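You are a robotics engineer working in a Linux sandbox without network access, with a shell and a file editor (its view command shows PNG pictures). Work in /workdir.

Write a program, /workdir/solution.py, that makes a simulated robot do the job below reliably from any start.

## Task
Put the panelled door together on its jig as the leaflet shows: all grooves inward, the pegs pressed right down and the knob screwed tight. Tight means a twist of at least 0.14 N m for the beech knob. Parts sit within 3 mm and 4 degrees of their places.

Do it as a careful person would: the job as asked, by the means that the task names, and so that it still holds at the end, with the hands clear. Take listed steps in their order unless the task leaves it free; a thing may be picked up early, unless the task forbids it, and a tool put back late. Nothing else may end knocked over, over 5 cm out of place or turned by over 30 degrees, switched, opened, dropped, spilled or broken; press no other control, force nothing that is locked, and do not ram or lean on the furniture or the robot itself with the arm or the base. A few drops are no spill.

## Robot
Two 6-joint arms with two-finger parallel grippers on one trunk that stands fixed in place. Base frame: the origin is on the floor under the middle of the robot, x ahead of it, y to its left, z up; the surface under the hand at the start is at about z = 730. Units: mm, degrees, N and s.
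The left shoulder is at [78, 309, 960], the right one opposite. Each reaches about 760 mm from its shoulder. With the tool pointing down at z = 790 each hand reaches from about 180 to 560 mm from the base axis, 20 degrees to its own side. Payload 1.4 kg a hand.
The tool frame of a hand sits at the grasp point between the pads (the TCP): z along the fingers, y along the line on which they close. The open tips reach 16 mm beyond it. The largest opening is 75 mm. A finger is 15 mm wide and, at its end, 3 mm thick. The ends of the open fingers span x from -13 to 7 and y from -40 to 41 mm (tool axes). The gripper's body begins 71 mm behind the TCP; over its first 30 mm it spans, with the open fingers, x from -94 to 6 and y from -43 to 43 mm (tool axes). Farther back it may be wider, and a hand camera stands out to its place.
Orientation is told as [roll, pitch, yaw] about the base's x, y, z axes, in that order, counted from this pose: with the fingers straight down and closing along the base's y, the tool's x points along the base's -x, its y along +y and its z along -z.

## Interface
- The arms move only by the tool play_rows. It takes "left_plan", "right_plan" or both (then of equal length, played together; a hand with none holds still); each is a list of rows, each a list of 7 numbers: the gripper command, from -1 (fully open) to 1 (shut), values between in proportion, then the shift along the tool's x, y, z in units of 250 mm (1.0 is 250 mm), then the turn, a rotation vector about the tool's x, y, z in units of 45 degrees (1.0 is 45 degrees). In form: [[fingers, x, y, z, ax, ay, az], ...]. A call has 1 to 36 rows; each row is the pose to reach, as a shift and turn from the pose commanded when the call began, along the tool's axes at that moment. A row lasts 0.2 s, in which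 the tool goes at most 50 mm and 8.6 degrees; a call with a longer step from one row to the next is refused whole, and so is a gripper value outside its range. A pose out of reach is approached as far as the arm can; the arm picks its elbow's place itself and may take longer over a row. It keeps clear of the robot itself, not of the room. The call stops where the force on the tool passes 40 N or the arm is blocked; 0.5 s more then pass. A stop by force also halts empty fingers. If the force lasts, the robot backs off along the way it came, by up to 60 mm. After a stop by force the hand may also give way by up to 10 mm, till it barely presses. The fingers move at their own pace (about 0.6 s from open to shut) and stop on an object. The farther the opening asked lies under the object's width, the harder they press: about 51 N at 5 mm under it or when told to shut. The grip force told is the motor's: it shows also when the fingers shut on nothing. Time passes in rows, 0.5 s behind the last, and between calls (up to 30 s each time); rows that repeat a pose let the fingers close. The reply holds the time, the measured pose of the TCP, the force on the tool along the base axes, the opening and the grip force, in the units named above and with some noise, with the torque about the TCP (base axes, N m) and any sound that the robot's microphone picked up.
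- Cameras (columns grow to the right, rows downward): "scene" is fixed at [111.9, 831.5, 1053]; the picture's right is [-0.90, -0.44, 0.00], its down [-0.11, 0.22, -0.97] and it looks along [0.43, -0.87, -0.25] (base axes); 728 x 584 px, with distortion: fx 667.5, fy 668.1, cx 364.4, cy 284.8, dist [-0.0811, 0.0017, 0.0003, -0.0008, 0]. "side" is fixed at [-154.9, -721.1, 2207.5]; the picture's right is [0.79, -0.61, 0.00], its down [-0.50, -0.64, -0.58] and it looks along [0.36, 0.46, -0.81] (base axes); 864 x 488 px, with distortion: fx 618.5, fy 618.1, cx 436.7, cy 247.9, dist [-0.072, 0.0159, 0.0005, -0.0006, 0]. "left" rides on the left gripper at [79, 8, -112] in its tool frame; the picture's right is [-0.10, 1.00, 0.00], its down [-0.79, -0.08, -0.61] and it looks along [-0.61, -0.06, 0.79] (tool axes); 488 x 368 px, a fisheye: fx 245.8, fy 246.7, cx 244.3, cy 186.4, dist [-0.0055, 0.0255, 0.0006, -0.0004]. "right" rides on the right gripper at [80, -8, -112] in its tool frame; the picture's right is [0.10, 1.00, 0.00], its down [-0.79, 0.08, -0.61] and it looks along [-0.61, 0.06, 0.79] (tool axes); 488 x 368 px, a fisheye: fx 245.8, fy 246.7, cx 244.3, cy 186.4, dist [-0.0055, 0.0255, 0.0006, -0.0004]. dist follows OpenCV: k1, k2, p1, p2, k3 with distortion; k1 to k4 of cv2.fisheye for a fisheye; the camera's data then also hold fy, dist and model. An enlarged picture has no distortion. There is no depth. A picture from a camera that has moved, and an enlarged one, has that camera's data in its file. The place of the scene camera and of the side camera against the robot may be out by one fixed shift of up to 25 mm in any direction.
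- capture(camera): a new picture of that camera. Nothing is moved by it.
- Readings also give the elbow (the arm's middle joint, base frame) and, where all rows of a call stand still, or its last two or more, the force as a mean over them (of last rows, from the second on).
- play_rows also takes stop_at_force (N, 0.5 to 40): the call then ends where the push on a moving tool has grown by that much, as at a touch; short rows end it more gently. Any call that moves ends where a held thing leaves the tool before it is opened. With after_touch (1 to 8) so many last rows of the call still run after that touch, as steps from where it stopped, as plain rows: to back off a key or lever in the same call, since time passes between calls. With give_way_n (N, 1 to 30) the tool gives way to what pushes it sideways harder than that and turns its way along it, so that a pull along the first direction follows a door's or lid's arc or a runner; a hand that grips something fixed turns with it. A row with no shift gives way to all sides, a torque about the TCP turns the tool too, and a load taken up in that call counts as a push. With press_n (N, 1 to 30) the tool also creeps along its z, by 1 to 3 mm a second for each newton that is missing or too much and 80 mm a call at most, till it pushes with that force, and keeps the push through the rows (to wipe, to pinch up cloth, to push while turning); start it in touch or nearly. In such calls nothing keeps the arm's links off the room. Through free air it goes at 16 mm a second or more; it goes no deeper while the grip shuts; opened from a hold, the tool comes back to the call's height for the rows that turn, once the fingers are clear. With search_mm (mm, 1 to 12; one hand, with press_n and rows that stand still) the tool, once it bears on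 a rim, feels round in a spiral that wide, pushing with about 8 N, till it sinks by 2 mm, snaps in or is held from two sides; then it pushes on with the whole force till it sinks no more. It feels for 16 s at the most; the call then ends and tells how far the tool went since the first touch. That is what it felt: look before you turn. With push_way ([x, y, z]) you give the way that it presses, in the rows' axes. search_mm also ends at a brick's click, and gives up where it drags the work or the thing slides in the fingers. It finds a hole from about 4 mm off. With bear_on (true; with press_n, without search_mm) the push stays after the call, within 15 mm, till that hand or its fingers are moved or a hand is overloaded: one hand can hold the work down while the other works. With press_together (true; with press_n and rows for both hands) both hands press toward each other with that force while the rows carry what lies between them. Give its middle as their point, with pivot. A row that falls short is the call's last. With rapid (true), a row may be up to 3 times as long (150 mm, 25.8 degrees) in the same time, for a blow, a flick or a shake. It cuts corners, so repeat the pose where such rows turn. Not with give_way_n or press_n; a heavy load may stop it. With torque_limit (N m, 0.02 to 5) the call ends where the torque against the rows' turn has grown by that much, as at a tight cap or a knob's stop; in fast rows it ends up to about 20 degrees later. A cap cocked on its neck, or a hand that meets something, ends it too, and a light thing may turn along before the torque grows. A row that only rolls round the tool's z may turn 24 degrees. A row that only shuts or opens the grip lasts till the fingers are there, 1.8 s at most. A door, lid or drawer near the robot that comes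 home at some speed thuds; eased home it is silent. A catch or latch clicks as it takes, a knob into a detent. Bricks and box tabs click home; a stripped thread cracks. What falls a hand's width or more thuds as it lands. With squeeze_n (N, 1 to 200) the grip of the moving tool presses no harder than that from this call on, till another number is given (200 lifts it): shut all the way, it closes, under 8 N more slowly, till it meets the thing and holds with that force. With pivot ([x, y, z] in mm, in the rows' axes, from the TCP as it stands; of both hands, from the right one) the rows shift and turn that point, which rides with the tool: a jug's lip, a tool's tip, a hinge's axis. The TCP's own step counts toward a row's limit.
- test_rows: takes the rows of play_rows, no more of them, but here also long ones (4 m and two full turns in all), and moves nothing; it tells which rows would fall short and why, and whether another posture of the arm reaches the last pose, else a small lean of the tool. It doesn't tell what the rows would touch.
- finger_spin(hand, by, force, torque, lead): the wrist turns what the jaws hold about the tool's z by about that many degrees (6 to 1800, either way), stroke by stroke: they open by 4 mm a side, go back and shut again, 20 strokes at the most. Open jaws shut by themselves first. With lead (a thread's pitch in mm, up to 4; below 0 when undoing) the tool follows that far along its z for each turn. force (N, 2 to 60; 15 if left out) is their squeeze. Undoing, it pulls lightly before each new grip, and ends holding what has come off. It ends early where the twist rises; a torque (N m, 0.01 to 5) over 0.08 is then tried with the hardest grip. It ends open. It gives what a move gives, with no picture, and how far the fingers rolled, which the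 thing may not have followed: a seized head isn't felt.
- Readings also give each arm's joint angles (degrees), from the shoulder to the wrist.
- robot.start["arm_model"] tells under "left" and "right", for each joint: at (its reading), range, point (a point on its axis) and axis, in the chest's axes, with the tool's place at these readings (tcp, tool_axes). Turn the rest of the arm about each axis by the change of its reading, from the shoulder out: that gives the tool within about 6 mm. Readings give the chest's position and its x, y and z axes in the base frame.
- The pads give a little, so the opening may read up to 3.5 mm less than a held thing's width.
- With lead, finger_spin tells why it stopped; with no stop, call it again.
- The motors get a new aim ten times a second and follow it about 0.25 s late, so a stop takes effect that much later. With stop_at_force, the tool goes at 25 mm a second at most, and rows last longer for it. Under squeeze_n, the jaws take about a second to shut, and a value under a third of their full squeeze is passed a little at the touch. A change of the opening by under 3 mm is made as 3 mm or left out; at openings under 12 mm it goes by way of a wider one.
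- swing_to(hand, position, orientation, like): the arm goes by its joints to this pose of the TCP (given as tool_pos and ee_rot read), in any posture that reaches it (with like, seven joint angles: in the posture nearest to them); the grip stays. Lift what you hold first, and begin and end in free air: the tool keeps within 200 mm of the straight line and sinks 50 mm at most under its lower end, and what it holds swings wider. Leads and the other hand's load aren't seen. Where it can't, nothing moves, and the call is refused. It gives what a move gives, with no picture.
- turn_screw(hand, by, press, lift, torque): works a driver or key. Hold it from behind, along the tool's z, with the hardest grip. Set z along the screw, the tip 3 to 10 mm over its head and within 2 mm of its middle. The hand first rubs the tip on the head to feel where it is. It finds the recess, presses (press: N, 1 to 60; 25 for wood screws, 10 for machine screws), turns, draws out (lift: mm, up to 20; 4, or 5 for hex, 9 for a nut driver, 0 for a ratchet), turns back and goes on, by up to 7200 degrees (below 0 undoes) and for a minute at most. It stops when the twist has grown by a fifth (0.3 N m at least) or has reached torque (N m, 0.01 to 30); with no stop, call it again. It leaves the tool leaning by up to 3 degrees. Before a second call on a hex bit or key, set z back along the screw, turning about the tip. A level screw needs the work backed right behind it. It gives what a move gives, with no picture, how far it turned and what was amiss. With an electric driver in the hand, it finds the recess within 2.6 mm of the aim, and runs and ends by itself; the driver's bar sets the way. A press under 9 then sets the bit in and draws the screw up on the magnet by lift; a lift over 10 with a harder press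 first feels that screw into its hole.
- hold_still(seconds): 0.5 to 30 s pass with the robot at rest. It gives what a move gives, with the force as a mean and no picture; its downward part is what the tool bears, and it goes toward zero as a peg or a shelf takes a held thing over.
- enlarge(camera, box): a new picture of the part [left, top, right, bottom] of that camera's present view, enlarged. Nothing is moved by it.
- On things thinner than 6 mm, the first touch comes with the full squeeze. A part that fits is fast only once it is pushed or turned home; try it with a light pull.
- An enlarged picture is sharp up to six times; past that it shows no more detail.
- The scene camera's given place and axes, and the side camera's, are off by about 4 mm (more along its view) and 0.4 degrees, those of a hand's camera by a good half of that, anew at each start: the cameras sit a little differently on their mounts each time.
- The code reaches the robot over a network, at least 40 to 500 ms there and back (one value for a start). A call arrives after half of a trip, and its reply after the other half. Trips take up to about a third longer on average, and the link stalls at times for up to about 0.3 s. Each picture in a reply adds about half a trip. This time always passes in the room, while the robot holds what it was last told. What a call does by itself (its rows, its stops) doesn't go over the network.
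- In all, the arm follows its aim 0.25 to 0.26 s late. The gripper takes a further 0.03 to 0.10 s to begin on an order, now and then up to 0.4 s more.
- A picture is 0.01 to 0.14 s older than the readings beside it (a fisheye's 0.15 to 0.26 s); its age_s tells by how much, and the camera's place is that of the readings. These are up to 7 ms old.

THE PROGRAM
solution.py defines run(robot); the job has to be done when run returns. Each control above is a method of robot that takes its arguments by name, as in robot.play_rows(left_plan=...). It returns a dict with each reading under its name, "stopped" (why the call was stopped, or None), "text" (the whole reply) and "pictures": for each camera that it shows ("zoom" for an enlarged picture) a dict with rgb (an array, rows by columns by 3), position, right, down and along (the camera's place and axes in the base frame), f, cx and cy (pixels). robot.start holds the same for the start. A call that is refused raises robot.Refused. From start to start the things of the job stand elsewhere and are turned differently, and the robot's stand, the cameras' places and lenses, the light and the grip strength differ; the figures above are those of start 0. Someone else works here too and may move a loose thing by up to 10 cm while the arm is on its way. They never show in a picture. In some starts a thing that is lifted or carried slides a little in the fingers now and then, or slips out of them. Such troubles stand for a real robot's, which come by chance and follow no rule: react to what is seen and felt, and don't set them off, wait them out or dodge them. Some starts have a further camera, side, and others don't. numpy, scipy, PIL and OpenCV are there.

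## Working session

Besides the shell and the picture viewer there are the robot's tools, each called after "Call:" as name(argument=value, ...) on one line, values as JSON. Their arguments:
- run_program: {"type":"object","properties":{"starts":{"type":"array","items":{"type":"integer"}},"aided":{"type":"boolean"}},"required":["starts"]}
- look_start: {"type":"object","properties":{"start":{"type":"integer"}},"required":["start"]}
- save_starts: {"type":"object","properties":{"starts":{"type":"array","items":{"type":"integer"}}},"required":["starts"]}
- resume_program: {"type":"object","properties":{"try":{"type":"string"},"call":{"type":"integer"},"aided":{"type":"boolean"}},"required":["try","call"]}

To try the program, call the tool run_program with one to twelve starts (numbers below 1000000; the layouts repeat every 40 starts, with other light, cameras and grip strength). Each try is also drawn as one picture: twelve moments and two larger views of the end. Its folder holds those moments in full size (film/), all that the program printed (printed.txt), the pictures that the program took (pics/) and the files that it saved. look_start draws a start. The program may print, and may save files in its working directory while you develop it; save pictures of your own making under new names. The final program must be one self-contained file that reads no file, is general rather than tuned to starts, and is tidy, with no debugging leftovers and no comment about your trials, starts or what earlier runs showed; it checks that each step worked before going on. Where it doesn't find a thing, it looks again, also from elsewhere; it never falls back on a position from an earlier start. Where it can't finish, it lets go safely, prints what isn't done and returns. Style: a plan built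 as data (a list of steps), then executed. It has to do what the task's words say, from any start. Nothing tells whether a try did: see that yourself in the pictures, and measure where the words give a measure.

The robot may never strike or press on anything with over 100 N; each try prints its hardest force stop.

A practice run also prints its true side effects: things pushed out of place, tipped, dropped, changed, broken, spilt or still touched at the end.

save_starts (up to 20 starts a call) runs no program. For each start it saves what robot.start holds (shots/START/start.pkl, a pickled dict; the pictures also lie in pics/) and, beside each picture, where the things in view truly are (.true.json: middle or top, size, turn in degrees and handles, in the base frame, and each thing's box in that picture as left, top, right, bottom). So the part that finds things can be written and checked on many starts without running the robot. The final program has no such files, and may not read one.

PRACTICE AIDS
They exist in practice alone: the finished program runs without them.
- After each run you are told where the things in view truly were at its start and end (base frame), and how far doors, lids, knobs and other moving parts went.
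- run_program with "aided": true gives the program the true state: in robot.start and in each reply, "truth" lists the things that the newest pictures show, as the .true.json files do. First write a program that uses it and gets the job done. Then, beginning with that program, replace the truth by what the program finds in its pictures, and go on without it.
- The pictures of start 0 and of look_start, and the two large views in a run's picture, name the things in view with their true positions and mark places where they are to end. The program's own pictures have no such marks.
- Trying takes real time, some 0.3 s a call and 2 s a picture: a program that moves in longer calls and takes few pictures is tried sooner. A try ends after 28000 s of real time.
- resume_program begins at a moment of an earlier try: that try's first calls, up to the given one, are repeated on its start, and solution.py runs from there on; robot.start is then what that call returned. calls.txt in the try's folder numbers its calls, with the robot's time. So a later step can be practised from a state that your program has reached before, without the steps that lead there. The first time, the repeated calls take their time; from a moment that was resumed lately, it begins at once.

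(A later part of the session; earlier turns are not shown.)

Call:
run_program(starts=[125,101,104,46,82,47,49,50,51,52,56,60])

```text
start 125: the program ran to its end; ended at 2129 s after 792 calls; force stops 0; side effects: none; picture: runs/041_start125/film.png
truly, at the start (base frame, mm): knob stile middle [482.0, -45.0, 766.0], turned -90.0 degrees; end rail middle [397.0, 177.0, 760.0], turned -90.0 degrees; end rail middle [397.0, 317.0, 760.0], turned -90.0 degrees; middle rail middle [397.0, 247.0, 760.0], turned -90.0 degrees; long muntin middle [259.0, 245.0, 760.0], turned -90.0 degrees; short muntin middle [197.0, 225.0, 760.0], turned -90.0 degrees; long panel middle [463.0, -330.0, 759.0], turned -90.0 degrees; short panel middle [287.0, -277.0, 759.0], turned -90.0 degrees; long panel middle [376.0, -330.0, 759.0], turned -90.0 degrees; short panel middle [287.0, -394.0, 759.0], turned -90.0 degrees; walnut peg middle [207.0, -250.0, 769.0], turned -90.0 degrees; walnut peg middle [207.0, -288.0, 769.0], turned -90.0 degrees; walnut peg middle [207.0, -326.0, 769.0], turned -90.0 degrees; walnut peg middle [207.0, -364.0, 769.0], turned -90.0 degrees; beech knob middle [207.0, -417.0, 765.0], turned -90.0 degrees; door jig board middle [335.0, -45.0, 747.0], turned -90.0 degrees
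truly, at the end (base frame, mm): knob stile middle [242.0, -45.0, 766.0], turned -90.0 degrees; end rail middle [323.0, -185.0, 760.0], turned -90.0 degrees; end rail middle [324.0, 95.0, 760.0], turned 90.0 degrees; middle rail middle [324.0, -19.0, 760.0], turned -90.0 degrees; long muntin middle [323.0, -100.0, 760.0], turned -90.0 degrees; short muntin middle [323.0, 37.0, 760.0], turned -90.0 degrees; long panel middle [285.0, -100.0, 759.0], turned 90.0 degrees; short panel middle [285.0, 38.0, 759.0], turned -90.0 degrees; long panel middle [361.0, -100.0, 759.0], turned 90.0 degrees; short panel middle [361.0, 38.0, 759.0], turned 90.0 degrees; walnut peg middle [246.0, 93.0, 770.0], turned -120.0 degrees; walnut peg middle [402.0, -183.0, 770.0], turned -104.0 degrees; walnut peg middle [245.0, -183.0, 770.0], turned -73.0 degrees; walnut peg middle [402.0, 93.0, 770.0], turned -102.0 degrees; beech knob middle [242.0, -19.0, 785.0], turned -61.0 degrees
[60 216s]   !! play_rows stopped in row 5 (right hand): the held thing left the tool; the commanded pose is now the measured one None
[61 218s] right end rail: the end rail slipped out of the fingers. Trying again.
[104 340s]   !! play_rows stopped in row 9 (left hand): the held thing left the tool; the commanded pose is now the measured one None
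[105 342s] left end rail: the end rail slipped out of the fingers. Trying again.
[470 1300s] knob stile: the knob stile sticks. Trying again.
[742 1984s] The knob is tight at 0.27 N m.
[767 2048s] squaring the door: the door is not square. Trying again.
[791 2122s] SNAP 
real 3035 s 0@0 1@0 2@12 3@36 4@88 5@155 6@209 7@260 8@299 9@346 10@390 11@432 12@501 13@524 14@556 15@579 16@612 17@630 18@743 19@785

start 101: the program ran to its end; ended at 1124 s after 471 calls; force stops 0; side effects: none; picture: runs/041_start101/film.png
truly, at the start (base frame, mm): knob stile middle [482.0, 105.0, 766.0], turned -90.0 degrees; end rail middle [397.0, 327.0, 760.0], turned -90.0 degrees; end rail middle [397.0, 467.0, 760.0], turned -90.0 degrees; middle rail middle [397.0, 397.0, 760.0], turned -90.0 degrees; long muntin middle [259.0, 395.0, 760.0], turned -90.0 degrees; short muntin middle [197.0, 375.0, 760.0], turned -90.0 degrees; long panel middle [463.0, -180.0, 759.0], turned -90.0 degrees; short panel middle [287.0, -127.0, 759.0], turned -90.0 degrees; long panel middle [376.0, -180.0, 759.0], turned -90.0 degrees; short panel middle [287.0, -244.0, 759.0], turned -90.0 degrees; walnut peg middle [207.0, -100.0, 769.0], turned -90.0 degrees; walnut peg middle [207.0, -138.0, 769.0], turned -90.0 degrees; walnut peg middle [207.0, -176.0, 769.0], turned -90.0 degrees; walnut peg middle [207.0, -214.0, 769.0], turned -90.0 degrees; beech knob middle [207.0, -267.0, 765.0], turned -90.0 degrees; door jig board middle [335.0, 105.0, 747.0], turned -90.0 degrees
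truly, at the end (base frame, mm): knob stile middle [211.0, 104.0, 766.0], turned -90.0 degrees; end rail middle [323.0, -37.0, 760.0], turned -89.0 degrees; end rail middle [323.0, 243.0, 760.0], turned 91.0 degrees; middle rail middle [323.0, 129.0, 760.0], turned -89.0 degrees; long muntin middle [324.0, 47.0, 760.0], turned 90.0 degrees; short muntin middle [324.0, 185.0, 760.0], turned -90.0 degrees; long panel middle [285.0, 47.0, 759.0], turned 89.0 degrees; short panel middle [362.0, 186.0, 759.0], turned -90.0 degrees; long panel middle [362.0, 47.0, 759.0], turned -90.0 degrees; short panel middle [286.0, 185.0, 759.0], turned -89.0 degrees; walnut peg middle [207.0, -100.0, 769.0], turned -90.0 degrees; walnut peg middle [207.0, -138.0, 769.0], turned -90.0 degrees; walnut peg middle [207.0, -176.0, 769.0], turned -90.0 degrees; walnut peg middle [207.0, -214.0, 769.0], turned -90.0 degrees; beech knob middle [207.0, -267.0, 765.0], turned -90.0 degrees; door jig board middle [335.0, 105.0, 747.0], turned -90.0 degrees
[403 973s] knob stile: the knob stile sticks. Trying again.
[437 1054s] knob stile: the knob stile sticks. Trying again.
[471 1123s] TROUBLE the knob stile sticks
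[471 1123s] SNAP 
real 1893 s 0@0 1@0 2@13 3@39 4@62 5@105 6@148 7@194 8@233 9@278 10@315

start 104: the program ran to its end; ended at 381 s after 87 calls; force stops 0; side effects: none; picture: runs/041_start104/film.png
truly, at the start (base frame, mm): knob stile middle [632.0, -45.0, 766.0], turned -90.0 degrees; end rail middle [547.0, 177.0, 760.0], turned -90.0 degrees; end rail middle [547.0, 317.0, 760.0], turned -90.0 degrees; middle rail middle [547.0, 247.0, 760.0], turned -90.0 degrees; long muntin middle [409.0, 245.0, 760.0], turned -90.0 degrees; short muntin middle [347.0, 225.0, 760.0], turned -90.0 degrees; long panel middle [613.0, -330.0, 759.0], turned -90.0 degrees; short panel middle [437.0, -277.0, 759.0], turned -90.0 degrees; long panel middle [526.0, -330.0, 759.0], turned -90.0 degrees; short panel middle [437.0, -394.0, 759.0], turned -90.0 degrees; walnut peg middle [357.0, -250.0, 769.0], turned -90.0 degrees; walnut peg middle [357.0, -288.0, 769.0], turned -90.0 degrees; walnut peg middle [357.0, -326.0, 769.0], turned -90.0 degrees; walnut peg middle [357.0, -364.0, 769.0], turned -90.0 degrees; beech knob middle [357.0, -417.0, 765.0], turned -90.0 degrees
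truly, at the end (base frame, mm): knob stile middle [632.0, -45.0, 766.0], turned -90.0 degrees; end rail middle [547.0, 178.0, 760.0], turned -90.0 degrees; end rail middle [547.0, 317.0, 760.0], turned -90.0 degrees; middle rail middle [518.0, 135.0, 769.0], turned -85.0 degrees; long muntin middle [409.0, 245.0, 760.0], turned -90.0 degrees; short muntin middle [347.0, 225.0, 760.0], turned -90.0 degrees; long panel middle [613.0, -330.0, 759.0], turned -90.0 degrees; short panel middle [437.0, -277.0, 759.0], turned -90.0 degrees; long panel middle [526.0, -330.0, 759.0], turned -90.0 degrees; short panel middle [437.0, -394.0, 759.0], turned -90.0 degrees; walnut peg middle [357.0, -250.0, 769.0], turned -90.0 degrees; walnut peg middle [357.0, -288.0, 769.0], turned -90.0 degrees; walnut peg middle [357.0, -326.0, 769.0], turned -90.0 degrees; walnut peg middle [357.0, -364.0, 769.0], turned -90.0 degrees; beech knob middle [357.0, -417.0, 765.0], turned -90.0 degrees; door jig board middle [485.0, -45.0, 747.0], turned -90.0 degrees
[25 128s]   !! play_rows stopped in row 12 (left hand): the held thing left the tool; the commanded pose is now the measured one None
[26 130s] middle rail: the middle rail slipped out of the fingers. Trying again.
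[57 252s] middle rail: not found: middle rail. Trying again.
[87 380s] TROUBLE not found: middle rail
[87 380s] SNAP 
real 550 s 0@0 1@0

start 46: the program ran to its end; ended at 455 s after 103 calls; force stops 0; side effects: none; picture: runs/041_start46/film.png
truly, at the start (base frame, mm): knob stile middle [482.0, 5.0, 766.0], turned -90.0 degrees; end rail middle [397.0, 227.0, 760.0], turned -90.0 degrees; end rail middle [397.0, 367.0, 760.0], turned -90.0 degrees; middle rail middle [397.0, 297.0, 760.0], turned -90.0 degrees; long muntin middle [259.0, 295.0, 760.0], turned -90.0 degrees; short muntin middle [197.0, 275.0, 760.0], turned -90.0 degrees; long panel middle [463.0, -280.0, 759.0], turned -90.0 degrees; short panel middle [287.0, -227.0, 759.0], turned -90.0 degrees; long panel middle [376.0, -280.0, 759.0], turned -90.0 degrees; short panel middle [287.0, -344.0, 759.0], turned -90.0 degrees; walnut peg middle [207.0, -200.0, 769.0], turned -90.0 degrees; walnut peg middle [207.0, -238.0, 769.0], turned -90.0 degrees; walnut peg middle [207.0, -276.0, 769.0], turned -90.0 degrees; walnut peg middle [207.0, -314.0, 769.0], turned -90.0 degrees; beech knob middle [207.0, -367.0, 765.0], turned -90.0 degrees; door jig board middle [335.0, 5.0, 747.0], turned -90.0 degrees
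truly, at the end (base frame, mm): knob stile middle [482.0, 5.0, 766.0], turned -90.0 degrees; end rail middle [397.0, 227.0, 760.0], turned -90.0 degrees; end rail middle [397.0, 367.0, 760.0], turned -90.0 degrees; middle rail middle [423.0, 282.0, 760.0], turned -90.0 degrees; long muntin middle [259.0, 295.0, 760.0], turned -90.0 degrees; short muntin middle [197.0, 275.0, 760.0], turned -90.0 degrees; long panel middle [463.0, -280.0, 759.0], turned -90.0 degrees; short panel middle [287.0, -227.0, 759.0], turned -90.0 degrees; long panel middle [376.0, -280.0, 759.0], turned -90.0 degrees; short panel middle [287.0, -344.0, 759.0], turned -90.0 degrees; walnut peg middle [207.0, -200.0, 769.0], turned -90.0 degrees; walnut peg middle [207.0, -238.0, 769.0], turned -90.0 degrees; walnut peg middle [207.0, -276.0, 769.0], turned -90.0 degrees; walnut peg middle [207.0, -314.0, 769.0], turned -90.0 degrees; beech knob middle [207.0, -367.0, 765.0], turned -90.0 degrees; door jig board middle [335.0, 5.0, 747.0], turned -90.0 degrees
[45 214s] middle rail: not found: middle rail. Trying again.
[74 332s] middle rail: not found: middle rail. Trying again.
[103 454s] TROUBLE not found: middle rail
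[103 454s] SNAP 
real 666 s 0@0 1@0

start 82: the program ran to its end; ended at 1823 s after 814 calls; force stops 0; side effects: none; picture: runs/041_start82/film.png
truly, at the start (base frame, mm): knob stile middle [632.0, 105.0, 766.0], turned -90.0 degrees; end rail middle [547.0, 327.0, 760.0], turned -90.0 degrees; end rail middle [547.0, 467.0, 760.0], turned -90.0 degrees; middle rail middle [547.0, 397.0, 760.0], turned -90.0 degrees; long muntin middle [409.0, 395.0, 760.0], turned -90.0 degrees; short muntin middle [347.0, 375.0, 760.0], turned -90.0 degrees; long panel middle [613.0, -180.0, 759.0], turned -90.0 degrees; short panel middle [437.0, -127.0, 759.0], turned -90.0 degrees; long panel middle [526.0, -180.0, 759.0], turned -90.0 degrees; short panel middle [437.0, -244.0, 759.0], turned -90.0 degrees; walnut peg middle [357.0, -100.0, 769.0], turned -90.0 degrees; walnut peg middle [357.0, -138.0, 769.0], turned -90.0 degrees; walnut peg middle [357.0, -176.0, 769.0], turned -90.0 degrees; walnut peg middle [357.0, -214.0, 769.0], turned -90.0 degrees; beech knob middle [357.0, -267.0, 765.0], turned -90.0 degrees; door jig board middle [485.0, 105.0, 747.0], turned -90.0 degrees
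truly, at the end (base frame, mm): knob stile middle [392.0, 104.0, 766.0], turned -90.0 degrees; end rail middle [474.0, -35.0, 760.0], turned -90.0 degrees; end rail middle [474.0, 245.0, 760.0], turned 90.0 degrees; middle rail middle [474.0, 131.0, 760.0], turned -90.0 degrees; long muntin middle [474.0, 49.0, 760.0], turned 90.0 degrees; short muntin middle [474.0, 187.0, 760.0], turned 90.0 degrees; long panel middle [436.0, 49.0, 759.0], turned 90.0 degrees; short panel middle [512.0, 187.0, 759.0], turned -90.0 degrees; long panel middle [512.0, 49.0, 759.0], turned -90.0 degrees; short panel middle [436.0, 187.0, 759.0], turned -90.0 degrees; walnut peg middle [395.0, 242.0, 770.0], turned -149.0 degrees; walnut peg middle [552.0, 243.0, 770.0], turned -45.0 degrees; walnut peg middle [552.0, -33.0, 770.0], turned 152.0 degrees; walnut peg middle [396.0, -34.0, 770.0], turned -44.0 degrees; beech knob middle [392.0, 130.0, 785.0], turned -30.0 degrees; door jig board middle [485.0, 105.0, 747.0], turned -90.0 degrees
[438 1008s] knob stile: the knob stile sticks. Trying again.
[472 1072s] knob stile: the knob stile sticks. Trying again.
[736 1652s] The knob is tight at 0.21 N m.
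[761 1706s] squaring the door: the door is not square. Trying again.
[788 1766s] squaring the door: the door is not square. Trying again.
[814 1822s] TROUBLE the door is not square
[814 1822s] SNAP 
real 2684 s 0@0 1@0 2@13 3@38 4@62 5@106 6@176 7@219 8@261 9@298 10@349 11@402 12@501 13@526 14@549 15@572 16@610 17@645

start 47: the program ran to its end; ended at 1087 s after 396 calls; force stops 0; side effects: none; picture: runs/041_start47/film.png
truly, at the start (base frame, mm): knob stile middle [632.0, 5.0, 766.0], turned -90.0 degrees; end rail middle [547.0, 227.0, 760.0], turned -90.0 degrees; end rail middle [547.0, 367.0, 760.0], turned -90.0 degrees; middle rail middle [547.0, 297.0, 760.0], turned -90.0 degrees; long muntin middle [409.0, 295.0, 760.0], turned -90.0 degrees; short muntin middle [347.0, 275.0, 760.0], turned -90.0 degrees; long panel middle [613.0, -280.0, 759.0], turned -90.0 degrees; short panel middle [437.0, -227.0, 759.0], turned -90.0 degrees; long panel middle [526.0, -280.0, 759.0], turned -90.0 degrees; short panel middle [437.0, -344.0, 759.0], turned -90.0 degrees; walnut peg middle [357.0, -200.0, 769.0], turned -90.0 degrees; walnut peg middle [357.0, -238.0, 769.0], turned -90.0 degrees; walnut peg middle [357.0, -276.0, 769.0], turned -90.0 degrees; walnut peg middle [357.0, -314.0, 769.0], turned -90.0 degrees; beech knob middle [357.0, -367.0, 765.0], turned -90.0 degrees; door jig board middle [485.0, 5.0, 747.0], turned -90.0 degrees
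truly, at the end (base frame, mm): knob stile middle [632.0, 5.0, 766.0], turned -90.0 degrees; end rail middle [473.0, -135.0, 760.0], turned -90.0 degrees; end rail middle [473.0, 145.0, 760.0], turned 90.0 degrees; middle rail middle [473.0, 30.0, 760.0], turned -90.0 degrees; long muntin middle [474.0, -51.0, 760.0], turned -90.0 degrees; short muntin middle [474.0, 87.0, 760.0], turned -90.0 degrees; long panel middle [637.0, -279.0, 759.0], turned -90.0 degrees; short panel middle [512.0, 88.0, 759.0], turned -90.0 degrees; long panel middle [512.0, -51.0, 759.0], turned -90.0 degrees; short panel middle [435.0, 86.0, 759.0], turned 91.0 degrees; walnut peg middle [357.0, -200.0, 769.0], turned -90.0 degrees; walnut peg middle [357.0, -238.0, 769.0], turned -90.0 degrees; walnut peg middle [357.0, -276.0, 769.0], turned -90.0 degrees; walnut peg middle [357.0, -314.0, 769.0], turned -90.0 degrees; beech knob middle [357.0, -367.0, 765.0], turned -90.0 degrees; hinge stile middle [555.0, 5.0, 760.0], turned -90.0 degrees
[393 1080s] second long panel: no hand can take the long panel to its place. Trying again.
[396 1087s] second long panel: no hand can take the long panel to its place. Trying again.
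[396 1087s] TROUBLE no hand can take the long panel to its place
[396 1087s] SNAP 
real 1558 s 0@0 1@0 2@13 3@48 4@90 5@137 6@205 7@257 8@297 9@335

start 49: the program ran to its end; ended at 1603 s after 696 calls; force stops 0; side effects: none; picture: runs/041_start49/film.png
truly, at the start (base frame, mm): knob stile middle [582.0, 55.0, 766.0], turned -90.0 degrees; end rail middle [497.0, 277.0, 760.0], turned -90.0 degrees; end rail middle [497.0, 417.0, 760.0], turned -90.0 degrees; middle rail middle [497.0, 347.0, 760.0], turned -90.0 degrees; long muntin middle [359.0, 345.0, 760.0], turned -90.0 degrees; short muntin middle [297.0, 325.0, 760.0], turned -90.0 degrees; long panel middle [563.0, -230.0, 759.0], turned -90.0 degrees; short panel middle [387.0, -177.0, 759.0], turned -90.0 degrees; long panel middle [476.0, -230.0, 759.0], turned -90.0 degrees; short panel middle [387.0, -294.0, 759.0], turned -90.0 degrees; walnut peg middle [307.0, -150.0, 769.0], turned -90.0 degrees; walnut peg middle [307.0, -188.0, 769.0], turned -90.0 degrees; walnut peg middle [307.0, -226.0, 769.0], turned -90.0 degrees; walnut peg middle [307.0, -264.0, 769.0], turned -90.0 degrees; beech knob middle [307.0, -317.0, 765.0], turned -90.0 degrees; door jig board middle [435.0, 55.0, 747.0], turned -90.0 degrees
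truly, at the end (base frame, mm): knob stile middle [342.0, 51.0, 766.0], turned -90.0 degrees; end rail middle [423.0, -87.0, 760.0], turned -89.0 degrees; end rail middle [423.0, 193.0, 760.0], turned 91.0 degrees; middle rail middle [423.0, 79.0, 760.0], turned -89.0 degrees; long muntin middle [423.0, -3.0, 760.0], turned 90.0 degrees; short muntin middle [424.0, 135.0, 760.0], turned 90.0 degrees; long panel middle [385.0, -3.0, 759.0], turned 90.0 degrees; short panel middle [462.0, 136.0, 759.0], turned -90.0 degrees; long panel middle [461.0, -2.0, 759.0], turned -90.0 degrees; short panel middle [386.0, 135.0, 759.0], turned 91.0 degrees; walnut peg middle [345.0, 189.0, 770.0], turned -147.0 degrees; walnut peg middle [502.0, 193.0, 770.0], turned 136.0 degrees; walnut peg middle [345.0, -87.0, 770.0], turned -75.0 degrees; walnut peg middle [502.0, -83.0, 770.0], turned 46.0 degrees; beech knob middle [342.0, 77.0, 785.0], turned -151.0 degrees; door jig board middle [435.0, 55.0, 747.0], turned -90.0 degrees
[622 1439s] The knob is tight at 0.46 N m.
[647 1494s] squaring the door: the door is not square. Trying again.
[671 1547s] squaring the door: the door is not square. Trying again.
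[696 1603s] TROUBLE the door is not square
[696 1603s] SNAP 
real 2372 s 0@0 1@0 2@13 3@37 4@62 5@104 6@149 7@202 8@241 9@278 10@315 11@355 12@383 13@419 14@445 15@480 16@512 17@531

start 50: the program ran to its end; ended at 1046 s after 439 calls; force stops 0; side effects: door front stile is still touched; picture: runs/041_start50/film.png
truly, at the start (base frame, mm): knob stile middle [532.0, 105.0, 766.0], turned -90.0 degrees; end rail middle [447.0, 327.0, 760.0], turned -90.0 degrees; end rail middle [447.0, 467.0, 760.0], turned -90.0 degrees; middle rail middle [447.0, 397.0, 760.0], turned -90.0 degrees; long muntin middle [309.0, 395.0, 760.0], turned -90.0 degrees; short muntin middle [247.0, 375.0, 760.0], turned -90.0 degrees; long panel middle [513.0, -180.0, 759.0], turned -90.0 degrees; short panel middle [337.0, -127.0, 759.0], turned -90.0 degrees; long panel middle [426.0, -180.0, 759.0], turned -90.0 degrees; short panel middle [337.0, -244.0, 759.0], turned -90.0 degrees; walnut peg middle [257.0, -100.0, 769.0], turned -90.0 degrees; walnut peg middle [257.0, -138.0, 769.0], turned -90.0 degrees; walnut peg middle [257.0, -176.0, 769.0], turned -90.0 degrees; walnut peg middle [257.0, -214.0, 769.0], turned -90.0 degrees; beech knob middle [257.0, -267.0, 765.0], turned -90.0 degrees; door jig board middle [385.0, 105.0, 747.0], turned -90.0 degrees
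truly, at the end (base frame, mm): knob stile middle [261.0, 108.0, 773.0], turned -90.0 degrees; end rail middle [372.0, -36.0, 760.0], turned -89.0 degrees; end rail middle [368.0, 245.0, 760.0], turned 90.0 degrees; middle rail middle [372.0, 131.0, 760.0], turned -90.0 degrees; long muntin middle [373.0, 48.0, 760.0], turned 90.0 degrees; short muntin middle [373.0, 187.0, 760.0], turned 90.0 degrees; long panel middle [335.0, 49.0, 759.0], turned -90.0 degrees; short panel middle [412.0, 187.0, 759.0], turned -91.0 degrees; long panel middle [411.0, 48.0, 759.0], turned -90.0 degrees; short panel middle [335.0, 187.0, 759.0], turned -90.0 degrees; walnut peg middle [257.0, -100.0, 769.0], turned -90.0 degrees; walnut peg middle [257.0, -138.0, 769.0], turned -90.0 degrees; walnut peg middle [257.0, -176.0, 769.0], turned -90.0 degrees; walnut peg middle [257.0, -214.0, 769.0], turned -90.0 degrees; beech knob middle [257.0, -267.0, 765.0], turned -90.0 degrees; door jig board middle [385.0, 105.0, 747.0], turned -90.0 degrees
[156 418s]   !! play_rows stopped in row 6 (right hand): the held thing left the tool; the commanded pose is now the measured one None
[157 420s] first long panel: the long panel slipped out of the fingers. Trying again.
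[319 781s] second short panel: the right arm can't reach that far. Trying again.
[417 1009s] knob stile: the knob stile does not come down at its place. Trying again.
[428 1027s] knob stile: the knob stile does not come down at its place. Trying again.
[439 1046s] TROUBLE the knob stile does not come down at its place
[439 1046s] SNAP 
real 1729 s 0@0 1@0 2@13 3@37 4@60 5@102 6@147 7@203 8@249 9@292 10@361

start 51: the program ran to its end; ended at 1133 s after 466 calls; force stops 0; side effects: none; picture: runs/041_start51/film.png
truly, at the start (base frame, mm): knob stile middle [582.0, 5.0, 766.0], turned -90.0 degrees; end rail middle [497.0, 227.0, 760.0], turned -90.0 degrees; end rail middle [497.0, 367.0, 760.0], turned -90.0 degrees; middle rail middle [497.0, 297.0, 760.0], turned -90.0 degrees; long muntin middle [359.0, 295.0, 760.0], turned -90.0 degrees; short muntin middle [297.0, 275.0, 760.0], turned -90.0 degrees; long panel middle [563.0, -280.0, 759.0], turned -90.0 degrees; short panel middle [387.0, -227.0, 759.0], turned -90.0 degrees; long panel middle [476.0, -280.0, 759.0], turned -90.0 degrees; short panel middle [387.0, -344.0, 759.0], turned -90.0 degrees; walnut peg middle [307.0, -200.0, 769.0], turned -90.0 degrees; walnut peg middle [307.0, -238.0, 769.0], turned -90.0 degrees; walnut peg middle [307.0, -276.0, 769.0], turned -90.0 degrees; walnut peg middle [307.0, -314.0, 769.0], turned -90.0 degrees; beech knob middle [307.0, -367.0, 765.0], turned -90.0 degrees; door jig board middle [435.0, 5.0, 747.0], turned -90.0 degrees
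truly, at the end (base frame, mm): knob stile middle [319.0, 4.0, 766.0], turned -88.0 degrees; end rail middle [418.0, -135.0, 760.0], turned -90.0 degrees; end rail middle [424.0, 146.0, 760.0], turned 90.0 degrees; middle rail middle [423.0, 33.0, 760.0], turned -91.0 degrees; long muntin middle [420.0, -49.0, 760.0], turned -91.0 degrees; short muntin middle [420.0, 89.0, 760.0], turned -91.0 degrees; long panel middle [380.0, -48.0, 759.0], turned 89.0 degrees; short panel middle [459.0, 88.0, 759.0], turned -91.0 degrees; long panel middle [459.0, -50.0, 759.0], turned -90.0 degrees; short panel middle [382.0, 89.0, 759.0], turned 89.0 degrees; walnut peg middle [307.0, -200.0, 769.0], turned -90.0 degrees; walnut peg middle [307.0, -238.0, 769.0], turned -90.0 degrees; walnut peg middle [307.0, -276.0, 769.0], turned -90.0 degrees; walnut peg middle [307.0, -314.0, 769.0], turned -90.0 degrees; beech knob middle [307.0, -367.0, 765.0], turned -90.0 degrees; door jig board middle [435.0, 5.0, 747.0], turned -90.0 degrees
[390 977s] knob stile: the knob stile sticks. Trying again.
[427 1052s] knob stile: the knob stile sticks. Trying again.
[466 1133s] TROUBLE the knob stile sticks
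[466 1133s] SNAP 
real 1882 s 0@0 1@0 2@13 3@39 4@62 5@103 6@145 7@193 8@233 9@271 10@311

start 52: the program ran to its end; ended at 1673 s after 708 calls; force stops 0; side effects: none; picture: runs/041_start52/film.png
truly, at the start (base frame, mm): knob stile middle [582.0, 105.0, 766.0], turned -90.0 degrees; end rail middle [497.0, 327.0, 760.0], turned -90.0 degrees; end rail middle [497.0, 467.0, 760.0], turned -90.0 degrees; middle rail middle [497.0, 397.0, 760.0], turned -90.0 degrees; long muntin middle [359.0, 395.0, 760.0], turned -90.0 degrees; short muntin middle [297.0, 375.0, 760.0], turned -90.0 degrees; long panel middle [563.0, -180.0, 759.0], turned -90.0 degrees; short panel middle [387.0, -127.0, 759.0], turned -90.0 degrees; long panel middle [476.0, -180.0, 759.0], turned -90.0 degrees; short panel middle [387.0, -244.0, 759.0], turned -90.0 degrees; walnut peg middle [307.0, -100.0, 769.0], turned -90.0 degrees; walnut peg middle [307.0, -138.0, 769.0], turned -90.0 degrees; walnut peg middle [307.0, -176.0, 769.0], turned -90.0 degrees; walnut peg middle [307.0, -214.0, 769.0], turned -90.0 degrees; beech knob middle [307.0, -267.0, 765.0], turned -90.0 degrees; door jig board middle [435.0, 105.0, 747.0], turned -90.0 degrees
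truly, at the end (base frame, mm): knob stile middle [342.0, 104.0, 766.0], turned -90.0 degrees; end rail middle [424.0, -36.0, 760.0], turned -90.0 degrees; end rail middle [423.0, 244.0, 760.0], turned 90.0 degrees; middle rail middle [424.0, 131.0, 760.0], turned -90.0 degrees; long muntin middle [424.0, 49.0, 760.0], turned 90.0 degrees; short muntin middle [424.0, 187.0, 760.0], turned 90.0 degrees; long panel middle [386.0, 49.0, 759.0], turned 90.0 degrees; short panel middle [462.0, 187.0, 759.0], turned -90.0 degrees; long panel middle [462.0, 49.0, 759.0], turned -90.0 degrees; short panel middle [386.0, 187.0, 759.0], turned -90.0 degrees; walnut peg middle [344.0, 242.0, 770.0], turned 45.0 degrees; walnut peg middle [502.0, 243.0, 770.0], turned -15.0 degrees; walnut peg middle [502.0, -33.0, 770.0], turned 165.0 degrees; walnut peg middle [346.0, -34.0, 770.0], turned -57.0 degrees; beech knob middle [342.0, 130.0, 785.0], turned -149.0 degrees; door jig board middle [435.0, 105.0, 747.0], turned -90.0 degrees
[634 1505s] The knob is tight at 0.30 N m.
[660 1564s] squaring the door: the door is not square. Trying again.
[684 1618s] squaring the door: the door is not square. Trying again.
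[708 1673s] TROUBLE the door is not square
[708 1673s] SNAP 
real 2434 s 0@0 1@0 2@13 3@37 4@64 5@108 6@151 7@206 8@248 9@289 10@331 11@385 12@416 13@449 14@474 15@507 16@531 17@549

start 56: the program ran to its end; ended at 1058 s after 468 calls; force stops 0; side effects: none; picture: runs/041_start56/film.png
truly, at the start (base frame, mm): knob stile middle [532.0, -45.0, 766.0], turned -90.0 degrees; end rail middle [447.0, 177.0, 760.0], turned -90.0 degrees; end rail middle [447.0, 317.0, 760.0], turned -90.0 degrees; middle rail middle [447.0, 247.0, 760.0], turned -90.0 degrees; long muntin middle [309.0, 245.0, 760.0], turned -90.0 degrees; short muntin middle [247.0, 225.0, 760.0], turned -90.0 degrees; long panel middle [513.0, -330.0, 759.0], turned -90.0 degrees; short panel middle [337.0, -277.0, 759.0], turned -90.0 degrees; long panel middle [426.0, -330.0, 759.0], turned -90.0 degrees; short panel middle [337.0, -394.0, 759.0], turned -90.0 degrees; walnut peg middle [257.0, -250.0, 769.0], turned -90.0 degrees; walnut peg middle [257.0, -288.0, 769.0], turned -90.0 degrees; walnut peg middle [257.0, -326.0, 769.0], turned -90.0 degrees; walnut peg middle [257.0, -364.0, 769.0], turned -90.0 degrees; beech knob middle [257.0, -417.0, 765.0], turned -90.0 degrees; door jig board middle [385.0, -45.0, 747.0], turned -90.0 degrees
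truly, at the end (base frame, mm): knob stile middle [268.0, -45.0, 766.0], turned -88.0 degrees; end rail middle [358.0, -185.0, 760.0], turned -90.0 degrees; end rail middle [373.0, 98.0, 760.0], turned 88.0 degrees; middle rail middle [371.0, -17.0, 760.0], turned -92.0 degrees; long muntin middle [364.0, -99.0, 760.0], turned -93.0 degrees; short muntin middle [370.0, 40.0, 760.0], turned -92.0 degrees; long panel middle [326.0, -97.0, 759.0], turned -92.0 degrees; short panel middle [331.0, 42.0, 759.0], turned -92.0 degrees; long panel middle [402.0, -100.0, 759.0], turned 87.0 degrees; short panel middle [408.0, 39.0, 759.0], turned 87.0 degrees; walnut peg middle [257.0, -250.0, 769.0], turned -90.0 degrees; walnut peg middle [257.0, -288.0, 769.0], turned -90.0 degrees; walnut peg middle [257.0, -326.0, 769.0], turned -90.0 degrees; walnut peg middle [257.0, -364.0, 769.0], turned -90.0 degrees; beech knob middle [257.0, -417.0, 765.0], turned -90.0 degrees; door jig board middle [385.0, -45.0, 747.0], turned -90.0 degrees
[383 870s]   !! play_rows stopped in row 6 (right hand): the held thing left the tool; the commanded pose is now the measured one None
[384 871s] knob stile: the knob stile slipped out of the fingers. Trying again.
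[428 985s] knob stile: the knob stile sticks. Trying again.
[468 1058s] TROUBLE the knob stile sticks
[468 1058s] SNAP 
real 1688 s 0@0 1@0 2@12 3@40 4@84 5@127 6@171 7@226 8@266 9@304 10@340

start 60: the program ran to its end; ended at 1814 s after 768 calls; force stops 0; side effects: none; picture: runs/041_start60/film.png
truly, at the start (base frame, mm): knob stile middle [532.0, 55.0, 766.0], turned -90.0 degrees; end rail middle [447.0, 277.0, 760.0], turned -90.0 degrees; end rail middle [447.0, 417.0, 760.0], turned -90.0 degrees; middle rail middle [447.0, 347.0, 760.0], turned -90.0 degrees; long muntin middle [309.0, 345.0, 760.0], turned -90.0 degrees; short muntin middle [247.0, 325.0, 760.0], turned -90.0 degrees; long panel middle [513.0, -230.0, 759.0], turned -90.0 degrees; short panel middle [337.0, -177.0, 759.0], turned -90.0 degrees; long panel middle [426.0, -230.0, 759.0], turned -90.0 degrees; short panel middle [337.0, -294.0, 759.0], turned -90.0 degrees; walnut peg middle [257.0, -150.0, 769.0], turned -90.0 degrees; walnut peg middle [257.0, -188.0, 769.0], turned -90.0 degrees; walnut peg middle [257.0, -226.0, 769.0], turned -90.0 degrees; walnut peg middle [257.0, -264.0, 769.0], turned -90.0 degrees; beech knob middle [257.0, -317.0, 765.0], turned -90.0 degrees; door jig board middle [385.0, 55.0, 747.0], turned -90.0 degrees
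truly, at the end (base frame, mm): knob stile middle [292.0, 55.0, 766.0], turned -90.0 degrees; end rail middle [373.0, -86.0, 760.0], turned -90.0 degrees; end rail middle [374.0, 194.0, 760.0], turned 90.0 degrees; middle rail middle [374.0, 80.0, 760.0], turned -90.0 degrees; long muntin middle [373.0, -2.0, 760.0], turned 90.0 degrees; short muntin middle [373.0, 136.0, 760.0], turned 90.0 degrees; long panel middle [335.0, -2.0, 759.0], turned -90.0 degrees; short panel middle [411.0, 137.0, 759.0], turned -90.0 degrees; long panel middle [411.0, -1.0, 759.0], turned -90.0 degrees; short panel middle [335.0, 136.0, 759.0], turned -90.0 degrees; walnut peg middle [296.0, 193.0, 770.0], turned -151.0 degrees; walnut peg middle [452.0, 193.0, 770.0], turned -140.0 degrees; walnut peg middle [452.0, -83.0, 770.0], turned -44.0 degrees; walnut peg middle [294.0, -83.0, 770.0], turned -60.0 degrees; beech knob middle [292.0, 81.0, 785.0], turned 44.0 degrees; hinge stile middle [455.0, 55.0, 760.0], turned -90.0 degrees
[384 922s] knob stile: the knob stile sticks. Trying again.
[418 994s] knob stile: the knob stile sticks. Trying again.
[722 1671s] The knob is tight at 0.22 N m.
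[756 1763s] check of the door: not at their places: long panel, long panel. Trying again.
[762 1788s] check of the door: not at their places: long panel, long panel. Trying again.
[768 1813s] TROUBLE not at their places: long panel, long panel
[768 1813s] SNAP 
real 2663 s 0@0 1@6 2@16 3@40 4@69 5@111 6@153 7@200 8@237 9@277 10@313 11@349 12@472 13@496 14@530 15@566 16@600 17@619 18@723
```

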